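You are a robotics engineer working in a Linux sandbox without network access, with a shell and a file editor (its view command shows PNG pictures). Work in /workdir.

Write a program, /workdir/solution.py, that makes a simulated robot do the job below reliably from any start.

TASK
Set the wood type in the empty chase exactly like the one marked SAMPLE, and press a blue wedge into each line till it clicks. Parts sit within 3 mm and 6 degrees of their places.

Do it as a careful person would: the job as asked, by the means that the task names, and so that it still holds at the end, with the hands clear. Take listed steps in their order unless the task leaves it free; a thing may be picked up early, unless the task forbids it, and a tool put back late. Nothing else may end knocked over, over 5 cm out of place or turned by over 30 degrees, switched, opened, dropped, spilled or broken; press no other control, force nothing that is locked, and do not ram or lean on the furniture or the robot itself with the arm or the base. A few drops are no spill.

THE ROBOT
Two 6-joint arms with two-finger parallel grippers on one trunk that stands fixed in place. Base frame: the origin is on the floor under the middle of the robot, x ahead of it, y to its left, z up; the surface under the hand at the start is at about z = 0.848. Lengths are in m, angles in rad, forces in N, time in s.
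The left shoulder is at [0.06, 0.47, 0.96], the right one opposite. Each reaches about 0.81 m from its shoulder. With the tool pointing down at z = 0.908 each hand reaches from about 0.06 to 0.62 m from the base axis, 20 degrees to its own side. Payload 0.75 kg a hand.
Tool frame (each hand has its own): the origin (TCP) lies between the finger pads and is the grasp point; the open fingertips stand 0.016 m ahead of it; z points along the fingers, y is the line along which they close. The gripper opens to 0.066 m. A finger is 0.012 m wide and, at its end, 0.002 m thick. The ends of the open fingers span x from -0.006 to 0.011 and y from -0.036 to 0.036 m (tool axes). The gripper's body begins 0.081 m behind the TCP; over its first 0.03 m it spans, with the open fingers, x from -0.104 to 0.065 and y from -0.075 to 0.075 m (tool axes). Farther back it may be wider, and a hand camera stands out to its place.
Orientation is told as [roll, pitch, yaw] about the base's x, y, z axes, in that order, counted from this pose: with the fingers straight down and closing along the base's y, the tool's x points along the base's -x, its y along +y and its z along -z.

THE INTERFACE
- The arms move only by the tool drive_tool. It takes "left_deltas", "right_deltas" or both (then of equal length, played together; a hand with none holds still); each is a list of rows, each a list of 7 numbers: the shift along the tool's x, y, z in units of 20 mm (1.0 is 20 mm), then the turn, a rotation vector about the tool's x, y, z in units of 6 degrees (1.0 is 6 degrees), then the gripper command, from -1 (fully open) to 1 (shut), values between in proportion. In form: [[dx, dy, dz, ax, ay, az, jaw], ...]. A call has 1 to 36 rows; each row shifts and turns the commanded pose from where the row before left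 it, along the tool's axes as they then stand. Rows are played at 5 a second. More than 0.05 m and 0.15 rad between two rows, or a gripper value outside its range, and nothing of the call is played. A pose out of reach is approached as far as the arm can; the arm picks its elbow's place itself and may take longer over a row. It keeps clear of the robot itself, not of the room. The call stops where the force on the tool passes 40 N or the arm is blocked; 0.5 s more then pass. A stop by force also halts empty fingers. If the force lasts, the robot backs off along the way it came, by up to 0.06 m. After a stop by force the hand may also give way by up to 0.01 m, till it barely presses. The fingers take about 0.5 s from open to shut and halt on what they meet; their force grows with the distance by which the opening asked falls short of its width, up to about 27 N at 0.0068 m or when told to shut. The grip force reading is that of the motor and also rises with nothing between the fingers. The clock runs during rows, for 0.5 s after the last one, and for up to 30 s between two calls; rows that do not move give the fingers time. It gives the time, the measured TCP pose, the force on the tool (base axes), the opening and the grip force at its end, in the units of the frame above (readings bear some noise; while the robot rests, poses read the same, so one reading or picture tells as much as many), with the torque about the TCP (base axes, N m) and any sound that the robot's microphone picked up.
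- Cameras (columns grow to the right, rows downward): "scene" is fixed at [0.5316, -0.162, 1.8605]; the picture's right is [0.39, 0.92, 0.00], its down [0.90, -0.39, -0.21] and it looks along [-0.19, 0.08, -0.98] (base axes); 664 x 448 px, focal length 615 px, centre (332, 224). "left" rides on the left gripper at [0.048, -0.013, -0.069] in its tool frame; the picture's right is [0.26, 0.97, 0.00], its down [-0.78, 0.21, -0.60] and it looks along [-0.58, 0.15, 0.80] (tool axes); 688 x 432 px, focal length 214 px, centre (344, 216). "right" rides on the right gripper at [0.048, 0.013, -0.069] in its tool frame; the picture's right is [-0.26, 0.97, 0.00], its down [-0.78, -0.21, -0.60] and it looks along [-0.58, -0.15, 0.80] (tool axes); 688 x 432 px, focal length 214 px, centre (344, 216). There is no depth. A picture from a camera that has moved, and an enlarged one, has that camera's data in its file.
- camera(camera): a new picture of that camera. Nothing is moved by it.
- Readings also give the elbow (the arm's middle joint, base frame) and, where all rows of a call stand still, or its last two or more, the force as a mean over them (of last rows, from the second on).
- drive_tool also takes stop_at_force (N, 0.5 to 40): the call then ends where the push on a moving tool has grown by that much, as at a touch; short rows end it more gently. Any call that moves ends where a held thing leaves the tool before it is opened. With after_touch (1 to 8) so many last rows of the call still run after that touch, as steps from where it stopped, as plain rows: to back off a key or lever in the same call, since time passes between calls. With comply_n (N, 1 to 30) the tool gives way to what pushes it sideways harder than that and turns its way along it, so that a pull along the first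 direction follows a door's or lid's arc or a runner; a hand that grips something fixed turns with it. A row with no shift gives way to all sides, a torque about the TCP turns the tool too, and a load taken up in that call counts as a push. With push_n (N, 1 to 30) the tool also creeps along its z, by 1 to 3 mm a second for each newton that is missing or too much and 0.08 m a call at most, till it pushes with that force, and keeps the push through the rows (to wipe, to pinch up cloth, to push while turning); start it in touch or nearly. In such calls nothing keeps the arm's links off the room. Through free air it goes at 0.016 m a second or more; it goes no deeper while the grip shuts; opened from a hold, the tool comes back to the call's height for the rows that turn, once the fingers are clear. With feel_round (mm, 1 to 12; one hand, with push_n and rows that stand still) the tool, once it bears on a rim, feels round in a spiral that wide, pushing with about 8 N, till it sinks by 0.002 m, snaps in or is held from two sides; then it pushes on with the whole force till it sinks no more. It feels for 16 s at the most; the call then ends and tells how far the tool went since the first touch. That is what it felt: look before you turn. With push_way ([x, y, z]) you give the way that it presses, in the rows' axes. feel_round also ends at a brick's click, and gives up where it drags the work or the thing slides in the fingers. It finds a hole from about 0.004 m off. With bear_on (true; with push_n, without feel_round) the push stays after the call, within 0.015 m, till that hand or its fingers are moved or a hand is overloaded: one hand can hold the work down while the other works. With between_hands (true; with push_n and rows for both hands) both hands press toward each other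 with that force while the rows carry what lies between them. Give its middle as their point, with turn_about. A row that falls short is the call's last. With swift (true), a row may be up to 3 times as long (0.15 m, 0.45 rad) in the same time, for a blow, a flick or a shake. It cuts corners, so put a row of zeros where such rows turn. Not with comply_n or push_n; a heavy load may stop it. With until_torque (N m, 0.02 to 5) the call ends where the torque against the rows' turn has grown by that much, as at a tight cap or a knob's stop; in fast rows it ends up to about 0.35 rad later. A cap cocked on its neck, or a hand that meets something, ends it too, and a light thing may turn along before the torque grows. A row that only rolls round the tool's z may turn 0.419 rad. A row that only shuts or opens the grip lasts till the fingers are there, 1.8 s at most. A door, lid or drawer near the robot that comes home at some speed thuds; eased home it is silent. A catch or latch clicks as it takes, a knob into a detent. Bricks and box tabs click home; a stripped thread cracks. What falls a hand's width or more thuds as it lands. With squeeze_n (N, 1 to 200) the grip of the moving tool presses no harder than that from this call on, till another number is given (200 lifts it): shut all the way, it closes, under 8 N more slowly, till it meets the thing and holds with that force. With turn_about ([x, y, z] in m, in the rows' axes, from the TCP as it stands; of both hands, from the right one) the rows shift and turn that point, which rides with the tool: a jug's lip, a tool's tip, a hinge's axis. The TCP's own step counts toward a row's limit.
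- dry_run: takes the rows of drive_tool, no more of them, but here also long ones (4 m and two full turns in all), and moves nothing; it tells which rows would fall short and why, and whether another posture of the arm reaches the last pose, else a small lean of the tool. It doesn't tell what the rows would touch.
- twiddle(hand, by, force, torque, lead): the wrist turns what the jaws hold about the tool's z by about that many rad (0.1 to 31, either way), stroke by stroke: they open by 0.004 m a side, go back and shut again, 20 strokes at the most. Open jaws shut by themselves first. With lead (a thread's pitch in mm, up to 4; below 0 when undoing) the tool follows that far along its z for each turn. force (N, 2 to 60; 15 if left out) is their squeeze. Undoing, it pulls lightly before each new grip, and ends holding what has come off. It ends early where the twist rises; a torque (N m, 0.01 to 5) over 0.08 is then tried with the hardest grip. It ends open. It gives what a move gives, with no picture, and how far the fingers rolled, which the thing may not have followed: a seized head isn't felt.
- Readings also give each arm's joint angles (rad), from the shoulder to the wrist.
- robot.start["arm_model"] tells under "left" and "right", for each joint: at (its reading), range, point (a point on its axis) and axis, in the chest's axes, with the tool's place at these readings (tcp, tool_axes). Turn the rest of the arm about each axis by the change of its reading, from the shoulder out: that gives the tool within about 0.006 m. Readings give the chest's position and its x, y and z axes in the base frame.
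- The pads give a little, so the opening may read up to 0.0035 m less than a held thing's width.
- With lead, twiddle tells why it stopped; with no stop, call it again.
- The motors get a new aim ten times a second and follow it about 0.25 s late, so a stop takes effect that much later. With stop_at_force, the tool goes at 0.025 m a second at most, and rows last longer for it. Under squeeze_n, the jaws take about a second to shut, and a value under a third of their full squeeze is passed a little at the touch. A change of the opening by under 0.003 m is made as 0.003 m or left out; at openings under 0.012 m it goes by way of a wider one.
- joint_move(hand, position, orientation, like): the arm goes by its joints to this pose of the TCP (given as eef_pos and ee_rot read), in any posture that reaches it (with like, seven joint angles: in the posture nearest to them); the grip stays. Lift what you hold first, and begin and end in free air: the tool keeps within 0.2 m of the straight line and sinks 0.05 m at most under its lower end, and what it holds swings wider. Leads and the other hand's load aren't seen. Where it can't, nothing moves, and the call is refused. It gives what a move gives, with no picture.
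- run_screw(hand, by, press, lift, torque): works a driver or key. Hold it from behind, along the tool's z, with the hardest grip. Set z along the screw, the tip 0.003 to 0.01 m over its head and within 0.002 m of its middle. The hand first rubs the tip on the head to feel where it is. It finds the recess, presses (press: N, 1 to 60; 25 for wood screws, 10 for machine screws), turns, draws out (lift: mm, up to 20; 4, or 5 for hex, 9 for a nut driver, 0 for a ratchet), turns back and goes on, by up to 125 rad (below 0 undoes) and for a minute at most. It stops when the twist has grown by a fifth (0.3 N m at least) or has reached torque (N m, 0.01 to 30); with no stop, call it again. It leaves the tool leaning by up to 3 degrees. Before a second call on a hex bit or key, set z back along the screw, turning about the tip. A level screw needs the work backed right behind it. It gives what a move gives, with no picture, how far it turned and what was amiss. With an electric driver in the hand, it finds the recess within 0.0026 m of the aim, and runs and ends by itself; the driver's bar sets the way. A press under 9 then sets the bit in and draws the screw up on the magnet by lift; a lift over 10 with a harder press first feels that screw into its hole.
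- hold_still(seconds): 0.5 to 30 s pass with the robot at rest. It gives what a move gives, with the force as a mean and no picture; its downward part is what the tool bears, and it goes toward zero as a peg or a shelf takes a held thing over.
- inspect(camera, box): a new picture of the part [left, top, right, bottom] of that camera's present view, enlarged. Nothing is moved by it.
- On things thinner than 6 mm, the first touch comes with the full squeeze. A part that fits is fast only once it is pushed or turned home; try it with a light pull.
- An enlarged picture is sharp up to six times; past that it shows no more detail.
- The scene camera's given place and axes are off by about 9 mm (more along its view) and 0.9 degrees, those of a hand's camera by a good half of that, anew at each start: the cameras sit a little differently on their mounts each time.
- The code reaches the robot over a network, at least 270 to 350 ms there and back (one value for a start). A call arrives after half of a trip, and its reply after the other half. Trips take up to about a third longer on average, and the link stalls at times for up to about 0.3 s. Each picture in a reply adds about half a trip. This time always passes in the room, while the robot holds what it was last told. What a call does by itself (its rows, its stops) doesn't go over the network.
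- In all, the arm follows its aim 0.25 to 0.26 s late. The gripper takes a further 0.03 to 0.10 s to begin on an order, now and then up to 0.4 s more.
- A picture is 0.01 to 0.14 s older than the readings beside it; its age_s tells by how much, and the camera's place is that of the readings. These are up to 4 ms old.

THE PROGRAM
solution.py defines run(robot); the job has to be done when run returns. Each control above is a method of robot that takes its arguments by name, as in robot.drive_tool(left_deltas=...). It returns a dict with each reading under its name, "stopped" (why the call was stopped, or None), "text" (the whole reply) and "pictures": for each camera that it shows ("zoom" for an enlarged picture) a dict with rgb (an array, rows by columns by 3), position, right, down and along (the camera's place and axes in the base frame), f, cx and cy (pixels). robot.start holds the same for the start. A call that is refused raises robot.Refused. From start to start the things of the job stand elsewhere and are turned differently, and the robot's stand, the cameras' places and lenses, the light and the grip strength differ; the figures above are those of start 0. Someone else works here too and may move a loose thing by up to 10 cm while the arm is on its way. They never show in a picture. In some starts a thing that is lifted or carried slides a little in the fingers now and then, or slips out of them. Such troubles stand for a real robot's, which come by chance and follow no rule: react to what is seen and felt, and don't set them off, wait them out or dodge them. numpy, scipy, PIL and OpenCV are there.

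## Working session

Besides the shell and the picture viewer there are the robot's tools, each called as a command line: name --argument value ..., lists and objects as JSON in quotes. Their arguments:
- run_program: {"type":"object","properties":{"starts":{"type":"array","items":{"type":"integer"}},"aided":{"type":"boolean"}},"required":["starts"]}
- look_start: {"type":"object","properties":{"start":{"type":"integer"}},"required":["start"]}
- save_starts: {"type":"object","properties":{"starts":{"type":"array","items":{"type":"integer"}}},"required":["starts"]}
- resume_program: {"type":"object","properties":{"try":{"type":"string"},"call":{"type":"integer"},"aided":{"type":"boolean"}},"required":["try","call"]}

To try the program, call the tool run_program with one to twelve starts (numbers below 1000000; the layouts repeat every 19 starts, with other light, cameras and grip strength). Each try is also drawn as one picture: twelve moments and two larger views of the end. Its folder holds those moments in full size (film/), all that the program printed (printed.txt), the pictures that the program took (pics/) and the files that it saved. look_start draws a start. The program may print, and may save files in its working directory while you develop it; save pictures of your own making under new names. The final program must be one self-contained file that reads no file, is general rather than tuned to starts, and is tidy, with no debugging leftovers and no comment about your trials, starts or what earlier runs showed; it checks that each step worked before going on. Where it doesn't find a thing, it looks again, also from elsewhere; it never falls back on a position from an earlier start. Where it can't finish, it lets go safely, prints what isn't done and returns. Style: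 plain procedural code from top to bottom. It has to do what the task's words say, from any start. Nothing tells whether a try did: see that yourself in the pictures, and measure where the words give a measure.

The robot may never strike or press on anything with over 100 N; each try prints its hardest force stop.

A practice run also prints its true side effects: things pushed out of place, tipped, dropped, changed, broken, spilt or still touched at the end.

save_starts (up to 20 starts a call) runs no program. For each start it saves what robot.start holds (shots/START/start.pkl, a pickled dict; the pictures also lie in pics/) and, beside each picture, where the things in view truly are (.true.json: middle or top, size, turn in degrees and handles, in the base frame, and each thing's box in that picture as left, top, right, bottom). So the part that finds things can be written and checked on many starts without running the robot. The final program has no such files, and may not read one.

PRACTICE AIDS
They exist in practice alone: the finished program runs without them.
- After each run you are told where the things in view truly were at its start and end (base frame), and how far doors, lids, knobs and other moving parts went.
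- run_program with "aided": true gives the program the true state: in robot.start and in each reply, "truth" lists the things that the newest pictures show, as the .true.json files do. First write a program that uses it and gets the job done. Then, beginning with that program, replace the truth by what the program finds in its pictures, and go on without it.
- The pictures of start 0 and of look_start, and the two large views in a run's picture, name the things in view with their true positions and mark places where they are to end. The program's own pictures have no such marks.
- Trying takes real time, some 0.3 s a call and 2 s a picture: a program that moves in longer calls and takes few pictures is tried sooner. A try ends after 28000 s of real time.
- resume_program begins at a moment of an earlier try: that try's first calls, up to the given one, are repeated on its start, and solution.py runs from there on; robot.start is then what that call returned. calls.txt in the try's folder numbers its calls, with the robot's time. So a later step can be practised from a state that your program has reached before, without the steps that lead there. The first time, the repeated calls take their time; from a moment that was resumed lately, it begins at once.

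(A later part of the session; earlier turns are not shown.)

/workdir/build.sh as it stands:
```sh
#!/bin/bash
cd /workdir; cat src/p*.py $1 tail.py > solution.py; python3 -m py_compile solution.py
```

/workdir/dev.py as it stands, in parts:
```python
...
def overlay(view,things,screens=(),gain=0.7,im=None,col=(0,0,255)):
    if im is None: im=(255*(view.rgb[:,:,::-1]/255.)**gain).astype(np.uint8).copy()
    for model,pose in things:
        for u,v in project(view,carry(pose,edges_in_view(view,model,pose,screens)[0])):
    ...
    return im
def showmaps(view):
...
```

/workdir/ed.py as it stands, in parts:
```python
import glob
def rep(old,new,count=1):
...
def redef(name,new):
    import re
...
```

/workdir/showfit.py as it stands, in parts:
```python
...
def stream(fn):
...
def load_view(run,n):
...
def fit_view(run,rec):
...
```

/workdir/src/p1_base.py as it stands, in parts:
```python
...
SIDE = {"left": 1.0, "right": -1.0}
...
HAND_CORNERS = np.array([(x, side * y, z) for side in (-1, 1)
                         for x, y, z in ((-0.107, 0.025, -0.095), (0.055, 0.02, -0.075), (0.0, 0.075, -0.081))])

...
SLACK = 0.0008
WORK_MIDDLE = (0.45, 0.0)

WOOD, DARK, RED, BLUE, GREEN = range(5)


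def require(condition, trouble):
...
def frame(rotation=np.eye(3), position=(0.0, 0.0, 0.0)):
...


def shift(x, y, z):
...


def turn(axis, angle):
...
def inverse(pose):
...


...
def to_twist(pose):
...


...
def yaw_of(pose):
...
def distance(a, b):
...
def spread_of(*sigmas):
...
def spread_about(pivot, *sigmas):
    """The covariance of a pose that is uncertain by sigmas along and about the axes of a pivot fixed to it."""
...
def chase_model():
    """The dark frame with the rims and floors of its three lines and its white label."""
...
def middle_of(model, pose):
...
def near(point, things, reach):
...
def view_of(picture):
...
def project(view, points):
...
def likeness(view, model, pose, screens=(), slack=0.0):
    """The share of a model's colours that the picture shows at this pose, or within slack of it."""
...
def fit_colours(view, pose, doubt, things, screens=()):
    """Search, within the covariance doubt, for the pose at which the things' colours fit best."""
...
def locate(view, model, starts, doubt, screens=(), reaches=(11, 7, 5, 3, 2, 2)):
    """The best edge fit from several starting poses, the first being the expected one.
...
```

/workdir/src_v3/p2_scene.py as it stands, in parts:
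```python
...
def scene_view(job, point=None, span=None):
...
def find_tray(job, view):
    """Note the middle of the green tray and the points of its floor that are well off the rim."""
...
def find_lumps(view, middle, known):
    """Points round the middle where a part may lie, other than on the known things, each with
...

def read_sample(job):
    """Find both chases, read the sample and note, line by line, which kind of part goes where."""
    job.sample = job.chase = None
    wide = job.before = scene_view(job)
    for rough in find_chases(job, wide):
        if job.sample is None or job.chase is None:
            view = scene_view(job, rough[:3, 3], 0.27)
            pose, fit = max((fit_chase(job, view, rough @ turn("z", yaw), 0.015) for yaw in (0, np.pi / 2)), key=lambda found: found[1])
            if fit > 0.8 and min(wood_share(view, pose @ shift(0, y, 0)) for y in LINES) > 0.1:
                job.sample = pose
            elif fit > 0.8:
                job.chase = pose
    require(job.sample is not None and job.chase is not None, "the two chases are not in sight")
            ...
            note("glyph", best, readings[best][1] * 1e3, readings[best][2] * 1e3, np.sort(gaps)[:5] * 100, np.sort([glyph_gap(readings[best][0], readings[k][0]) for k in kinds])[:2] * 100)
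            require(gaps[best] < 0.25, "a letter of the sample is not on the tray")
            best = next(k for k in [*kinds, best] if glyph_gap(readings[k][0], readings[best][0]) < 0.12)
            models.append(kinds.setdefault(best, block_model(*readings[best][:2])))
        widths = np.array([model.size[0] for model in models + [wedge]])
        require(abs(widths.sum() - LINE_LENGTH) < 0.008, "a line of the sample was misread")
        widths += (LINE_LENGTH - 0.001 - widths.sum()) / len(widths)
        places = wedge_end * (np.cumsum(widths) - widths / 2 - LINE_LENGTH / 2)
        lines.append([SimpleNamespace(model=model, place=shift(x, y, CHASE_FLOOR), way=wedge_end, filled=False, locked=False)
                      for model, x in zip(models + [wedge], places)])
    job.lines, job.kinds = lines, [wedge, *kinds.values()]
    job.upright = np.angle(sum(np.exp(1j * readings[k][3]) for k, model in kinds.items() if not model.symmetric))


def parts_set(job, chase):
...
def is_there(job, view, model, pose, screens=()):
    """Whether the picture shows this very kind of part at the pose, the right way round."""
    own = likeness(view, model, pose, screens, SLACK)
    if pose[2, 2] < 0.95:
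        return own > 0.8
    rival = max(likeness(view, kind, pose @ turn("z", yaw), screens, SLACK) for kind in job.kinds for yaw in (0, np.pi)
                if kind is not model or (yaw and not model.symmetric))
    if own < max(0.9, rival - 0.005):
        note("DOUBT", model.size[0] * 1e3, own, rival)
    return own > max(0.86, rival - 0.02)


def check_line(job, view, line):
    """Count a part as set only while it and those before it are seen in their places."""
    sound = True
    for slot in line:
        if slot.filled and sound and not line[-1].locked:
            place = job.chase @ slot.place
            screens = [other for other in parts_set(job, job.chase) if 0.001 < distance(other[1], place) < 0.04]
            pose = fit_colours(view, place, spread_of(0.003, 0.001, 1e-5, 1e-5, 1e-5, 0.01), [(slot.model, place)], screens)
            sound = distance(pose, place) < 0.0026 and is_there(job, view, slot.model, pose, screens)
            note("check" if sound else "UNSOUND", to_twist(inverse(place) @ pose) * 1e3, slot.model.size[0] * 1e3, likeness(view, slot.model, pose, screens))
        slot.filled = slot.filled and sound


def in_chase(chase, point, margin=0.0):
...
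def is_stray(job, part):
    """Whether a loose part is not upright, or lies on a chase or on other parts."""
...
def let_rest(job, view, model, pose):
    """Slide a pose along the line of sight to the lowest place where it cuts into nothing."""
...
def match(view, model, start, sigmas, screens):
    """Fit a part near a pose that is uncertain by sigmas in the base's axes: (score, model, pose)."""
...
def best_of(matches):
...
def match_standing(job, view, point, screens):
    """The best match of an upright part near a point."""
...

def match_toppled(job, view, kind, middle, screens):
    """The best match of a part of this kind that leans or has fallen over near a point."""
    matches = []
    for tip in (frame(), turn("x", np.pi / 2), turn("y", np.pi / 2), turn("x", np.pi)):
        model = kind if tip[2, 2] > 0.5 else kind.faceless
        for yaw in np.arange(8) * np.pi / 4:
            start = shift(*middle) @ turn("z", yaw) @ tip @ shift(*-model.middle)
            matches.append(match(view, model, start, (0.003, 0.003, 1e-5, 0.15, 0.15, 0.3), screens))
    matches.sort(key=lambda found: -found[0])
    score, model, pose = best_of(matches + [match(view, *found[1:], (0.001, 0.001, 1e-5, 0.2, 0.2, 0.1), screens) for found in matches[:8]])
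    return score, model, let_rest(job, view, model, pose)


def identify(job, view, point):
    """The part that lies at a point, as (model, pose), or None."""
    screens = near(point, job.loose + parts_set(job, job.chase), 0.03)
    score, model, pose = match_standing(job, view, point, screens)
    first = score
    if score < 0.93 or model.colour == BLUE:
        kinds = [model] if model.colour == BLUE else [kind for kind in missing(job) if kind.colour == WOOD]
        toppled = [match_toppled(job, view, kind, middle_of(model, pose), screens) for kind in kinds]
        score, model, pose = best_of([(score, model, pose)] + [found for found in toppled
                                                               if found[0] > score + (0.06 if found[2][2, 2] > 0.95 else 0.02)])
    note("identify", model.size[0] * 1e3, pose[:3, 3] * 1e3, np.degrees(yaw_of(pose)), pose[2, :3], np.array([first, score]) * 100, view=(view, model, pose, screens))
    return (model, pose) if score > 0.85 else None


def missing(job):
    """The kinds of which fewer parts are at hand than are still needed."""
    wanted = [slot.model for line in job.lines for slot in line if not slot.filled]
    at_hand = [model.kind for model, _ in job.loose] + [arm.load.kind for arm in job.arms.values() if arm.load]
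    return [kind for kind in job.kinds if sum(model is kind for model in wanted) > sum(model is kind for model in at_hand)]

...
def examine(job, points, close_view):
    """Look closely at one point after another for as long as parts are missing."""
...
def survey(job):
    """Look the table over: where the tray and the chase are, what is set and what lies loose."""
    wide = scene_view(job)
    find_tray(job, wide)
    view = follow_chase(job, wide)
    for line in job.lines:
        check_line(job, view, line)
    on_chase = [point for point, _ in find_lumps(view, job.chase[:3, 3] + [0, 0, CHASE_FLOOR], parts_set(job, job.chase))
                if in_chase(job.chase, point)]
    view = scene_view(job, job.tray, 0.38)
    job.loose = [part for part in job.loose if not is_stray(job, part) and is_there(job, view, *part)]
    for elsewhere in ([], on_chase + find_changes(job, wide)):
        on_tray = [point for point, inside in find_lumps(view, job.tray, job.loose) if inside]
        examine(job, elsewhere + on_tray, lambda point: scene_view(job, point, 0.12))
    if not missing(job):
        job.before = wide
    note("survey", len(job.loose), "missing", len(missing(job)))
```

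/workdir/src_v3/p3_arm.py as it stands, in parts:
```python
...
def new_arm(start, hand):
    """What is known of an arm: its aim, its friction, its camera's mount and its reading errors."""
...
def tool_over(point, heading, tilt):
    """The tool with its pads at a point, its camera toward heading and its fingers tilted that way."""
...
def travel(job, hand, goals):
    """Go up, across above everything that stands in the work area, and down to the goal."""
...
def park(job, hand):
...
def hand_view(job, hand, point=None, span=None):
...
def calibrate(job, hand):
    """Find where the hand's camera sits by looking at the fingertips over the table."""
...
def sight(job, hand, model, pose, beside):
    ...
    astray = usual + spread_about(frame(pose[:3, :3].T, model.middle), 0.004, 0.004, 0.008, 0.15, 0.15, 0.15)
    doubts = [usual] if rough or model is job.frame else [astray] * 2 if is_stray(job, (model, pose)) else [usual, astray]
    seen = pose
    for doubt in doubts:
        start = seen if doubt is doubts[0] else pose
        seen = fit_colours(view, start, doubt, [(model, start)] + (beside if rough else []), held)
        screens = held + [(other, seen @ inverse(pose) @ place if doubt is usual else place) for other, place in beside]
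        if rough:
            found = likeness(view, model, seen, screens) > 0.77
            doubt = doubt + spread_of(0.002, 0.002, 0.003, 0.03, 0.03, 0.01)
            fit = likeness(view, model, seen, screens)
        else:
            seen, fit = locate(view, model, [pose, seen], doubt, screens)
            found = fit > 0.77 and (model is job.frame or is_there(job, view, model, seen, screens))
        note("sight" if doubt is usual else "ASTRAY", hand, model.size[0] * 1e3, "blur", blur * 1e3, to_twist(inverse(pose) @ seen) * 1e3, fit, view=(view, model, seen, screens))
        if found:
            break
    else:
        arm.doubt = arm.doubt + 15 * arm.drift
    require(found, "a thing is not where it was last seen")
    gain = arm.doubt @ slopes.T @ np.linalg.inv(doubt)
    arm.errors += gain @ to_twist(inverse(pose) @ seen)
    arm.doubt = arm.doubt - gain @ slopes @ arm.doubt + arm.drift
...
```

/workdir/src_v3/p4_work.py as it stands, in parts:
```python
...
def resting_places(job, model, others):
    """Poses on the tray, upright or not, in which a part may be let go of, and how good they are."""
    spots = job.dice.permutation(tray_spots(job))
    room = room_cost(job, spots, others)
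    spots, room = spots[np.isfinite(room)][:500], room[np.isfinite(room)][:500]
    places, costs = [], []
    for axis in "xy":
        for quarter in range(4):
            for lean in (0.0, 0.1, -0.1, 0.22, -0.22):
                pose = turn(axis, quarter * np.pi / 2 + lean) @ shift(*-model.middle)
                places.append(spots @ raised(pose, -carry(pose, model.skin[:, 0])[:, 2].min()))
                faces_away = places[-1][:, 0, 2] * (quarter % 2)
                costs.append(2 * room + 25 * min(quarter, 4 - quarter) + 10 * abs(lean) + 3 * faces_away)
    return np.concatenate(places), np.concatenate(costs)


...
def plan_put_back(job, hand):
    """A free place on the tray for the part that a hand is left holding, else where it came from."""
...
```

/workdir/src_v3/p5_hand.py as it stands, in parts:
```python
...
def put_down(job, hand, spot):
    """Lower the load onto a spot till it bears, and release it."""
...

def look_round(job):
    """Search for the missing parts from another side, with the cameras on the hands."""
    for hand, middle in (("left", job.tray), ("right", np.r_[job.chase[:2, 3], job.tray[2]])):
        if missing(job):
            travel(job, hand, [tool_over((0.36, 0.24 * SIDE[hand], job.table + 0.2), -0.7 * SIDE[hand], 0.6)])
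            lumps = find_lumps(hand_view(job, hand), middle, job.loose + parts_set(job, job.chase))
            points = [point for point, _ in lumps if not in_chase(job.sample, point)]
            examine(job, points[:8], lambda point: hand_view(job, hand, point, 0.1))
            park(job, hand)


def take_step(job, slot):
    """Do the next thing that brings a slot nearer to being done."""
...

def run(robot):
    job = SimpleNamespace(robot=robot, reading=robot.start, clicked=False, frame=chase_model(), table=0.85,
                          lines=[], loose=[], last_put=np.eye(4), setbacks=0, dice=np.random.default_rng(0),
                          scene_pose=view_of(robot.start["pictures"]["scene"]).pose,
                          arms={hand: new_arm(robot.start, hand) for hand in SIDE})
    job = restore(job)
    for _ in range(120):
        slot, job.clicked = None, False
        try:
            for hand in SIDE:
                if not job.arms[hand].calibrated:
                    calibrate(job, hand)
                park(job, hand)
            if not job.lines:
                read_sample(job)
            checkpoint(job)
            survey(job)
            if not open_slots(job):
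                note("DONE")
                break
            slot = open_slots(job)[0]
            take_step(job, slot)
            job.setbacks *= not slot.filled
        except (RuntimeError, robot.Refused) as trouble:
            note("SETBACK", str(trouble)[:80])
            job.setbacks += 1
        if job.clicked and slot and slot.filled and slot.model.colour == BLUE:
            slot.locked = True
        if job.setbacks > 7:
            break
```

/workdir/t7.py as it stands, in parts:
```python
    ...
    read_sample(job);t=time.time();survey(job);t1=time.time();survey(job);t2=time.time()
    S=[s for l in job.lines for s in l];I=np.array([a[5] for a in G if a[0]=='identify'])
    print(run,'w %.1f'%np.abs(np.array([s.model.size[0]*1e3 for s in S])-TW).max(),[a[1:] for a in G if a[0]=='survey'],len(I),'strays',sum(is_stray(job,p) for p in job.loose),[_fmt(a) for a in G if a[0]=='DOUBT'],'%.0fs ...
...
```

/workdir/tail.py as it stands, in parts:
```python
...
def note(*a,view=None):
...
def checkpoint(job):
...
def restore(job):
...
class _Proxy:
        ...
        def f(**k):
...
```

```bash
cd /workdir && cat > /tmp/q.py <<'E'
exec(open('/workdir/an.py').read())
run='/workdir/runs/019_start13';ims=[]
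for r in stream(run+'/fits.pkl'):
    if r[0] in(1705,):
        v,m,p,s=fit_view(run,r);print(likeness(v,m,p,s),likeness(v,m,p,s,SLACK))
        ims+=[overlay(v,[(m,p)]),showmaps(v)]
        u=project(v,middle_of(m,p)).astype(int);print(v.rgb[u[1],u[0]],cv2.cvtColor(v.rgb[u[1]:u[1]+1,u[0]:u[0]+1].astype(np.float32)/255,cv2.COLOR_RGB2HSV))
v=load_view(run,1660);ims+=[cv2.resize(x,(688,432)) for x in (overlay(v,[]),showmaps(v))]
cv2.imwrite('/workdir/v/f.png',np.vstack([np.hstack(ims[:2]),np.hstack(ims[2:])]))
E
python3 /tmp/q.py
```

```text
0.7641579116970534 0.8245164536215527
[192 151 102] [[[32.67  0.47  0.75]]]
```

View /workdir/v/f.png

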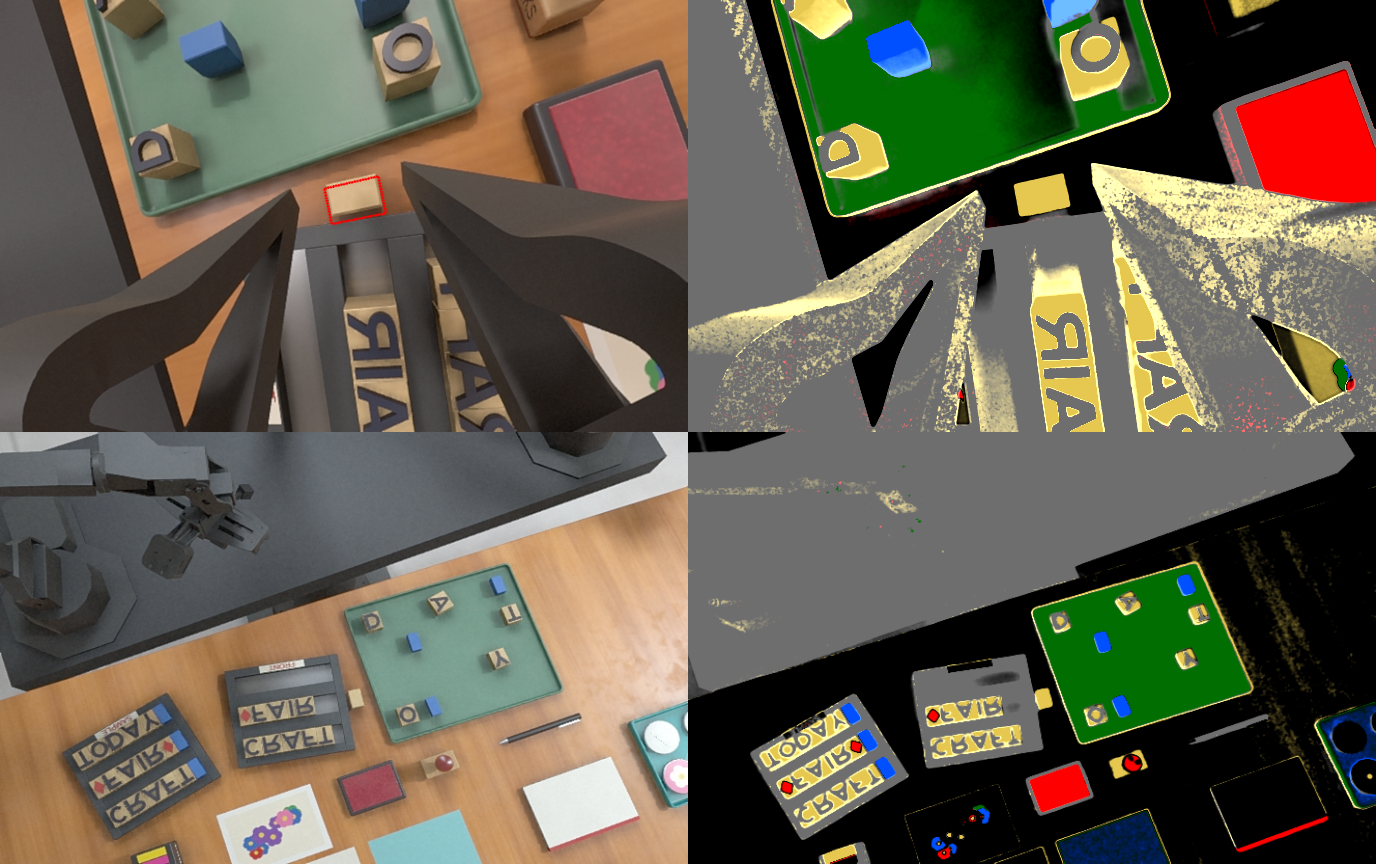

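```bash
cd /workdir && python3 - <<'E'
from ed import *
rep('''(0.055, 0.02, -0.075)''','''(0.062, 0.025, -0.057)''')
rep('''for lean in (0.0, 0.1, -0.1, 0.22, -0.22):''','''for lean in (0.0, 0.18, -0.18, 0.36, -0.36):''')
redef('match_toppled','''
def match_toppled(view, kind, middle, screens):
    """The best match of a part of this kind that leans or has fallen over near a point."""
    matches = []
    for tip in (frame(), turn("x", np.pi / 2), turn("y", np.pi / 2), turn("x", np.pi)):
        model = kind if tip[2, 2] > 0.5 else kind.faceless
        for yaw in np.arange(8) * np.pi / 4:
            start = shift(*middle) @ turn("z", yaw) @ tip @ shift(*-model.middle)
            matches.append(match(view, model, start, (0.003, 0.003, 1e-5, 0.15, 0.15, 0.3), screens))
    matches.sort(key=lambda found: -found[0])
    return best_of(matches + [match(view, *found[1:], (0.001, 0.001, 1e-5, 0.2, 0.2, 0.1), screens) for found in matches[:8]])


def tell_top(job, view, kind, pose, screens):
    """Of the poses in which a part has much the same outline as in this one, the likeliest."""
    pivot = shift(*kind.middle)
    doubt = spread_about(pivot, 0.001, 0.001, 0.001, 0.02, 0.02, 0.02)
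    expected = job.last_put if distance(job.last_put @ pivot, pose @ pivot) < 0.025 else pose
    poses = [pose @ pivot @ turn("x", half * np.pi) @ turn("z", quarter * np.pi / 2) @ inverse(pivot)
             for half in range(2) for quarter in range(4)]
    return max(poses, key=lambda way: locate(view, kind, [way], doubt, screens, (5, 3, 2))[1]
               + 0.002 * np.sum(way[:3, :3] * expected[:3, :3]))
''')
redef('identify','''
def identify(job, view, point):
    """The part that lies at a point, as (model, pose), or None."""
    screens = near(point, job.loose + parts_set(job, job.chase), 0.03)
    score, kind, standing = match_standing(job, view, point, screens)
    pose = standing
    first = score
    if score < 0.93 or kind.colour == BLUE:
        kinds = [kind] if kind.colour == BLUE else [other for other in missing(job) if other.colour == WOOD]
        toppled = [match_toppled(view, other, middle_of(kind, pose), screens) for other in kinds]
        toppled = [found for found in toppled if found[0] > max(0.91, score + (0.06 if found[2][2, 2] > 0.95 else 0.02))]
        score, model, pose = best_of([(score, kind, pose)] + toppled)
        kind = model.kind
        if toppled or kind.colour == BLUE:
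            pose = let_rest(job, view, kind, tell_top(job, view, kind, pose, screens))
    model = kind if pose[2, 2] > 0.5 else kind.faceless
    note("identify", model.size[0] * 1e3, pose[:3, 3] * 1e3, np.degrees(yaw_of(pose)), pose[2, :3], np.array([first, score]) * 100, view=(view, model, pose, screens))
    return (model, pose) if score > 0.85 else None
''')
rep('''    score, kind, standing = match_standing(job, view, point, screens)
    pose = standing
''','''    score, kind, pose = match_standing(job, view, point, screens)
''')
rep('''    if not missing(job):
        job.before = wide''','''    if not missing(job) and not any(is_stray(job, part) for part in job.loose):
        job.before = wide''')
rep('''            found = likeness(view, model, seen, screens) > 0.77
''','''            found = likeness(view, model, seen, screens, 2 * SLACK) > 0.8
''')
rep('''            fit = likeness(view, model, seen, screens)
''','''            fit = likeness(view, model, seen, screens, 2 * SLACK)
''')
rep('''note("sight" if doubt is usual else "ASTRAY", hand''','''note("rough" if rough else "sight" if doubt is usual else "astray", hand''')
rep('''        note("DOUBT",''','''        note("doubt",''')
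E
grep -n "let_rest" src/*.py; cat t7.py
```

```text
src/p2_scene.py:267:def let_rest(job, view, model, pose):
src/p2_scene.py:296:        pose = let_rest(job, view, model, pose)
src/p2_scene.py:336:            pose = let_rest(job, view, kind, tell_top(job, view, kind, pose, screens))
exec(open('t4.py').read().split("if __name__=='__main__':\n  for")[0])
for run in sys.argv[1:]:
    job=fake_job(run);G=[];note=lambda *a,**k:G.append(a)
    job.arms={h:SimpleNamespace(errors=np.zeros(16),load=None) for h in SIDE};job.last_put=np.eye(4);job.setbacks=0;job.dice=np.random.default_rng(0)
    read_sample(job);t=time.time();survey(job);t1=time.time();survey(job);t2=time.time()
    S=[s for l in job.lines for s in l];I=np.array([a[5] for a in G if a[0]=='identify'])
    print(run,'w %.1f'%np.abs(np.array([s.model.size[0]*1e3 for s in S])-TW).max(),[a[1:] for a in G if a[0]=='survey'],len(I),'strays',sum(is_stray(job,p) for p in job.loose),[_fmt(a) for a in G if a[0]=='DOUBT'],'%.0fs %.1fs'%(t1-t,t2-t1),end=' ')
    print(sorted((round(a[5][0]),round(a[1])) for a in G if a[0]=='identify')[:5],end=' ');n=worst=0
    try:
      for slot in open_slots(job):
        while not slot.filled:
            p=plan_step(job,slot);n+=1;worst=max(worst,p.cost);require(np.isfinite(p.cost),'no plan')
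            job.loose=others_than(job,p.part)
            if p.final: slot.filled=True
            else: job.loose.append((p.part[0],p.goal))
            assert n<70
        if slot.model.colour==BLUE: plan_press(job,slot)
    except RuntimeError as e: print(e,end=' ')
    print('steps',n,'worst %.1f'%worst,'%.0fs'%(time.time()-t2))
```

```bash
cd /workdir && python3 - <<'E'
from ed import *
rep("+ 0.002 * np.sum(way[:3, :3] * expected","+ 0.001 * np.sum(way[:3, :3] * expected")
rep('''def read_sample(job):
    """Find both chases, read the sample and note, line by line, which kind of part goes where."""
    job.sample = job.chase = None
    wide = job.before = scene_view(job)
''','''def read_sample(job, wide):
    """Find both chases, read the sample and note, line by line, which kind of part goes where."""
    job.sample = job.chase = None
''')
rep('''way=wedge_end, filled=False, locked=False)
                      for''','''way=wedge_end,
                                      filled=False, locked=False, setbacks=0)
                      for''')
rep('''    wide = scene_view(job)
    find_tray(job, wide)
''','''    wide = scene_view(job)
    job.before = job.before or wide
    find_tray(job, wide)
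''')
redef('look_round','''
def look_out(job, hand):
    """A wide view of the work area from a hand's camera."""
    travel(job, hand, [tool_over((0.36, 0.24 * SIDE[hand], job.table + 0.2), -0.7 * SIDE[hand], 0.6)])
    return hand_view(job, hand)


def overview(job):
    """A wide view of the work area; after setbacks the cameras take turns."""
    camera = ("scene", "right", "left")[job.setbacks % 3]
    if camera == "scene":
        return scene_view(job)
    view = look_out(job, camera)
    park(job, camera)
    return view


def look_round(job):
    """Search for the missing parts from another side, with the cameras on the hands."""
    for hand, middle in (("left", job.tray), ("right", np.r_[job.chase[:2, 3], job.tray[2]])):
        if missing(job):
            lumps = find_lumps(look_out(job, hand), middle, job.loose + parts_set(job, job.chase))
            points = [point for point, _ in lumps if not in_chase(job.sample, point)]
            examine(job, points[:8], lambda point: hand_view(job, hand, point, 0.1))
            park(job, hand)
''')
redef('open_slots','''
def next_slot(job):
    """The slot to work on: all the type first, then the wedges. One that keeps failing waits for the others."""
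    slots = [next(slot for slot in line if not slot.filled or slot is line[-1]) for line in job.lines if not line[-1].locked]
    return min((slot for slot in slots if slot.setbacks < MOST_SETBACKS),
               key=lambda slot: (slot.model.colour == BLUE, slot.setbacks // 5), default=None)


def clear_hands(job):
    """Put down what is still held and take both hands away from the work."""
    for hand in list(SIDE) * 4:
        try:
            if job.arms[hand].load:
                put_down(job, hand, plan_put_back(job, hand))
            park(job, hand)
        except job.troubles as trouble:
            print("Could not clear the", hand, "hand:", trouble)
            job.setbacks += 1


def report(job):
    if not job.lines:
        print("Not done: the sample could not be read, so nothing was set.")
    for number, line in enumerate(job.lines, 1):
        lacking = sum(not slot.filled for slot in line[:-1])
        if lacking or not line[-1].locked:
            print(f"Not done: line {number} lacks {lacking} blocks and its wedge has not clicked.")
        else:
            print(f"Line {number} is set and locked.")
''')
redef('run','''
def run(robot):
    job = SimpleNamespace(robot=robot, reading=robot.start, troubles=(RuntimeError, ValueError, robot.Refused),
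                          scene_pose=view_of(robot.start["pictures"]["scene"]).pose,
                          arms={hand: new_arm(robot.start, hand) for hand in SIDE},
                          frame=chase_model(), table=TABLE_HEIGHT, lines=[], loose=[], before=None,
                          last_put=np.eye(4), clicked=False, setbacks=0, dice=np.random.default_rng(0))
    job = restore(job)
    for _ in range(MOST_STEPS):
        slot, job.clicked = None, False
        try:
            for hand in SIDE:
                if not job.arms[hand].calibrated:
                    calibrate(job, hand)
                park(job, hand)
            if not job.lines:
                read_sample(job, overview(job))
            checkpoint(job)
            survey(job)
            slot = next_slot(job)
            if slot is None:
                note("DONE")
                break
            job.setbacks = slot.setbacks
            take_step(job, slot)
        except job.troubles as trouble:
            note("SETBACK", str(trouble)[:80])
            print("Setback:", trouble)
            job.setbacks += 1
        if slot:
            slot.setbacks, slot.locked = job.setbacks, job.clicked and slot.filled and slot.model.colour == BLUE
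        if job.setbacks > MOST_SETBACKS:
            break
    clear_hands(job)
    report(job)
''')
rep('''WORK_MIDDLE = (0.45, 0.0)
''','''WORK_MIDDLE = (0.45, 0.0)
TABLE_HEIGHT = 0.85
MOST_STEPS = 150
MOST_SETBACKS = 12
''')
E
sed -i 's/read_sample(job)/read_sample(job,scene_view(job))/; s/job.setbacks=0;/job.setbacks=0;job.before=None;/; s/for slot in open_slots(job):/for slot in [s for l in job.lines for s in l[:-1]]+[l[-1] for l in job.lines]:/; s/DOUBT/doubt/' t7.py; ls runs; cat t4.py | head -12
```

```text
002_start1
003_start0
004_start0
005_start0
005_start10
005_start4
006_start0
007_start0
008_start0
008_start10
008_start4
009_start0
009_start10
009_start4
010_start1
010_start2
010_start3
010_start4
010_start5
010_start6
011_start2
012_start11
012_start12
012_start13
012_start14
012_start15
012_start16
012_start17
012_start7
012_start8
012_start9
013_start1
013_start2
013_start3
013_start7
013_start8
013_start9
014_start1
014_start11
014_start12
014_start13
014_start14
014_start15
014_start7
014_start8
015_start1
016_start1
017_start1
018_start1
019_start1
019_start13
019_start5
019_start8
exec(open('an.py').read())
TW=np.array([27,29,31,23,24,16,19,23,31,13,29,19,16,24,28,26,31,25,16])
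def fake_job(run,n=None):
    robot=Fake(run,n)
    return SimpleNamespace(robot=robot, reading=robot.start, clicks=0, frame=chase_model(), table=0.85,loose=[], upright=None, lines=[],scene_pose=view_of(robot.start["pictures"]["scene"]).pose)
if __name__=='__main__':
  for run in sys.argv[1:]:
    job=fake_job(run);_note=note;G=[]
    if len(sys.argv)>2: note=lambda *a,**k:G.append(a)
    t=time.time()
    try:
        read_sample(job);S=[s for l in job.lines for s in l];g=[a for a in G if a[0]=='glyph']
```

```bash
cd /workdir && python3 - <<'E'
from ed import *
redef('check_line','''
def is_set(job, view, slot):
    """Whether the picture shows a slot's part in its place."""
    place = job.chase @ slot.place
    screens = [other for other in parts_set(job, job.chase) if 0.001 < distance(other[1], place) < 0.04]
    doubt = spread_of(0.003, 0.001, 1e-5, 1e-5, 1e-5, 0.01)
    pose = fit_colours(view, place, doubt, [(slot.model, place)], screens)
    note("check" if distance(pose, place) < 0.0026 and is_there(job, view, slot.model, pose, screens) else "UNSOUND", to_twist(inverse(place) @ pose) * 1e3, slot.model.size[0] * 1e3, likeness(view, slot.model, pose, screens))
    return distance(pose, place) < 0.0026 and is_there(job, view, slot.model, pose, screens)


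def check_lines(job, view):
    """Till its line is locked, a part counts as set only while it and those before it are seen in place."""
    for line in job.lines:
        sound = True
        for slot in line:
            slot.filled = sound = line[-1].locked or (sound and slot.filled and is_set(job, view, slot))
''')
rep('''    for line in job.lines:
        check_line(job, view, line)
''','''    check_lines(job, view)
''')
redef('report','''
def report(job):
    """Take a last look at the chase and print what isn't done."""
    if not job.lines:
        print("Not done: the sample could not be read, so nothing was set.")
        return
    view = scene_view(job, job.chase[:3, 3], 0.25)
    for number, line in enumerate(job.lines, 1):
        amiss = sum(not (slot.filled and is_set(job, view, slot)) for slot in line)
        if amiss:
            print(f"Not done: {amiss} of the parts of line {number} are not seen in their places.")
        if not line[-1].locked:
            print(f"Not done: the wedge of line {number} has not clicked.")
        elif not amiss:
            print(f"Line {number} is set and locked.")
''')
E
(python3 t7.py 014_start1 014_start7 014_start8 014_start11 014_start12 014_start13 014_start14 014_start15 > /tmp/a.txt 2>&1 &) ; python3 t7.py 013_start2 013_start3 013_start9 010_start4 019_start5 010_start6 012_start16 012_start17 009_start0 009_start10 2>&1 | cut -c1-250; cut -c1-250 /tmp/a.txt
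```

```text
Still running in the background as job /tmp/bash_jobs.1000/0b62f2f332f0 (pid 6268).
```

```bash
cat /tmp/bash_jobs.1000/0b62f2f332f0/stdout; top -bn1 | head -12
```

```text
013_start2 w 0.4 [(19, 'missing', 0), (19, 'missing', 0)] 19 strays 0 [] 82s 2.8s [(96, 19), (97, 16), (97, 16), (97, 19), (97, 26)] steps 35 worst 4.5 8s
013_start3 w 1.0 [(19, 'missing', 0), (19, 'missing', 0)] 19 strays 0 [] 73s 3.5s [(95, 20), (96, 32), (96, 32), (97, 27), (98, 16)] steps 36 worst 4.4 9s
013_start9 w 0.5 [(19, 'missing', 0), (19, 'missing', 0)] 19 strays 0 [] 73s 2.6s [(97, 16), (98, 16), (98, 16), (98, 19), (99, 19)] steps 37 worst 4.1 6s
010_start4 w 0.9 [(19, 'missing', 0), (19, 'missing', 0)] 19 strays 0 [] 84s 1.1s [(93, 23), (93, 27), (94, 14), (95, 27), (96, 29)] steps 25 worst 1.8 7s
019_start5 w 0.7 [(19, 'missing', 0), (19, 'missing', 0)] 19 strays 0 [] 72s 2.6s [(97, 27), (98, 16), (98, 25), (99, 14), (99, 16)] steps 25 worst 1.2 7s
010_start6 w 0.5 [(19, 'missing', 0), (19, 'missing', 0)] 19 strays 0 [] 68s 1.3s [(96, 16), (96, 19), (97, 16), (97, 19), (97, 24)] steps 26 worst 2.3 7s
012_start16 w 0.5 [(19, 'missing', 0), (19, 'missing', 0)] 19 strays 0 [] 62s 1.9s [(97, 24), (97, 31), (98, 16), (99, 16), (99, 16)] steps 32 worst 2.6 9s
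012_start17 w 0.7 [(19, 'missing', 0), (19, 'missing', 0)] 19 strays 0 [] 52s 1.3s [(97, 19), (97, 25), (97, 25), (98, 16), (98, 16)] steps 26 worst 1.6 6s
009_start0 w 0.5 [(19, 'missing', 0), (19, 'missing', 0)] 19 strays 0 [] 74s 1.4s [(96, 27), (97, 16), (97, 19), (98, 13), (98, 16)] steps 29 worst 1.6 7s
009_start10 w 0.3 [(19, 'missing', 0), (19, 'missing', 0)] 19 strays 0 [] 24s 1.1s [(96, 16), (97, 16), (97, 19), (97, 19), (97, 26)] steps 27 worst 1.5 8s
014_start1 w 0.9 [(19, 'missing', 0), (19, 'missing', 0)] 19 strays 0 [] 93s 2.0s [(93, 13), (93, 29), (94, 24), (95, 25), (95, 25)] steps 25 worst 1.4 4s
014_start7 w 0.6 [(19, 'missing', 0), (19, 'missing', 0)] 19 strays 0 [] 79s 2.1s [(97, 16), (97, 24), (97, 27), (98, 13), (98, 16)] steps 29 worst 1.4 7s
014_start8 w 0.7 [(19, 'missing', 0), (19, 'missing', 0)] 19 strays 0 [] 69s 2.3s [(96, 25), (97, 25), (97, 29), (98, 19), (98, 19)] steps 29 worst 1.4 6s
014_start11 w 0.4 [(19, 'missing', 0), (19, 'missing', 0)] 19 strays 0 [] 71s 2.4s [(97, 19), (98, 16), (98, 24), (98, 29), (99, 13)] steps 29 worst 1.9 6s
014_start12 w 1.0 [(19, 'missing', 0), (19, 'missing', 0)] 19 strays 0 [] 70s 2.4s [(97, 25), (97, 25), (97, 27), (98, 14), (98, 16)] steps 33 worst 4.0 5s
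014_start13 w 0.6 [(19, 'missing', 0), (19, 'missing', 0)] 19 strays 0 [] 82s 3.0s [(96, 19), (96, 23), (96, 24), (96, 31), (97, 13)] steps 23 worst 1.0 6s
014_start14 w 0.3 [(19, 'missing', 0), (19, 'missing', 0)] 19 strays 0 [] 63s 2.9s [(96, 16), (97, 19), (98, 13), (98, 16), (98, 19)] steps 31 worst 2.0 8s
014_start15 w 0.4 [(19, 'missing', 0), (19, 'missing', 0)] 19 strays 0 [] 81s 3.1s [(97, 16), (98, 19), (98, 19), (98, 24), (98, 29)] steps 32 worst 2.9 8s
top - 03:11:00 up  5:33,  0 users,  load average: 2.52, 3.79, 2.75
Tasks: 79 total, 1 running, 78 sleep, 0 d-sleep, 0 stopped, 0 zombie
%Cpu(s):  0.0 us,  0.0 sy,  0.0 ni,100.0 id,  0.0 wa,  0.0 hi,  0.0 si,  0.0 st 
MiB Mem :   3984.7 total,   3490.3 free,    368.7 used,    370.6 buff/cache     
MiB Swap:      0.0 total,      0.0 free,      0.0 used.   3616.1 avail Mem 

  PID USER      PR  NI    VIRT    RES    SHR S  %CPU  %MEM     TIME+ COMMAND
    1 root      10 -10   66240  13868  10036 S   0.0   0.3   1:37.12 process_a+
    2 root      20   0       0      0      0 S   0.0   0.0   0:00.01 kthreadd
    3 root      20   0       0      0      0 S   0.0   0.0   0:00.00 pool_work+
    4 root       0 -20       0      0      0 I   0.0   0.0   0:00.00 kworker/R+
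    5 root       0 -20       0      0      0 I   0.0   0.0   0:00.00 kworker/R+
```

```bash
cd /workdir && ./build.sh && grep -c INJECT solution.py; df -h /workdir | tail -1; du -sh runs
```

```text
0
/dev/vda        252G  5.6G   76G   7% /
4.1G	runs
```

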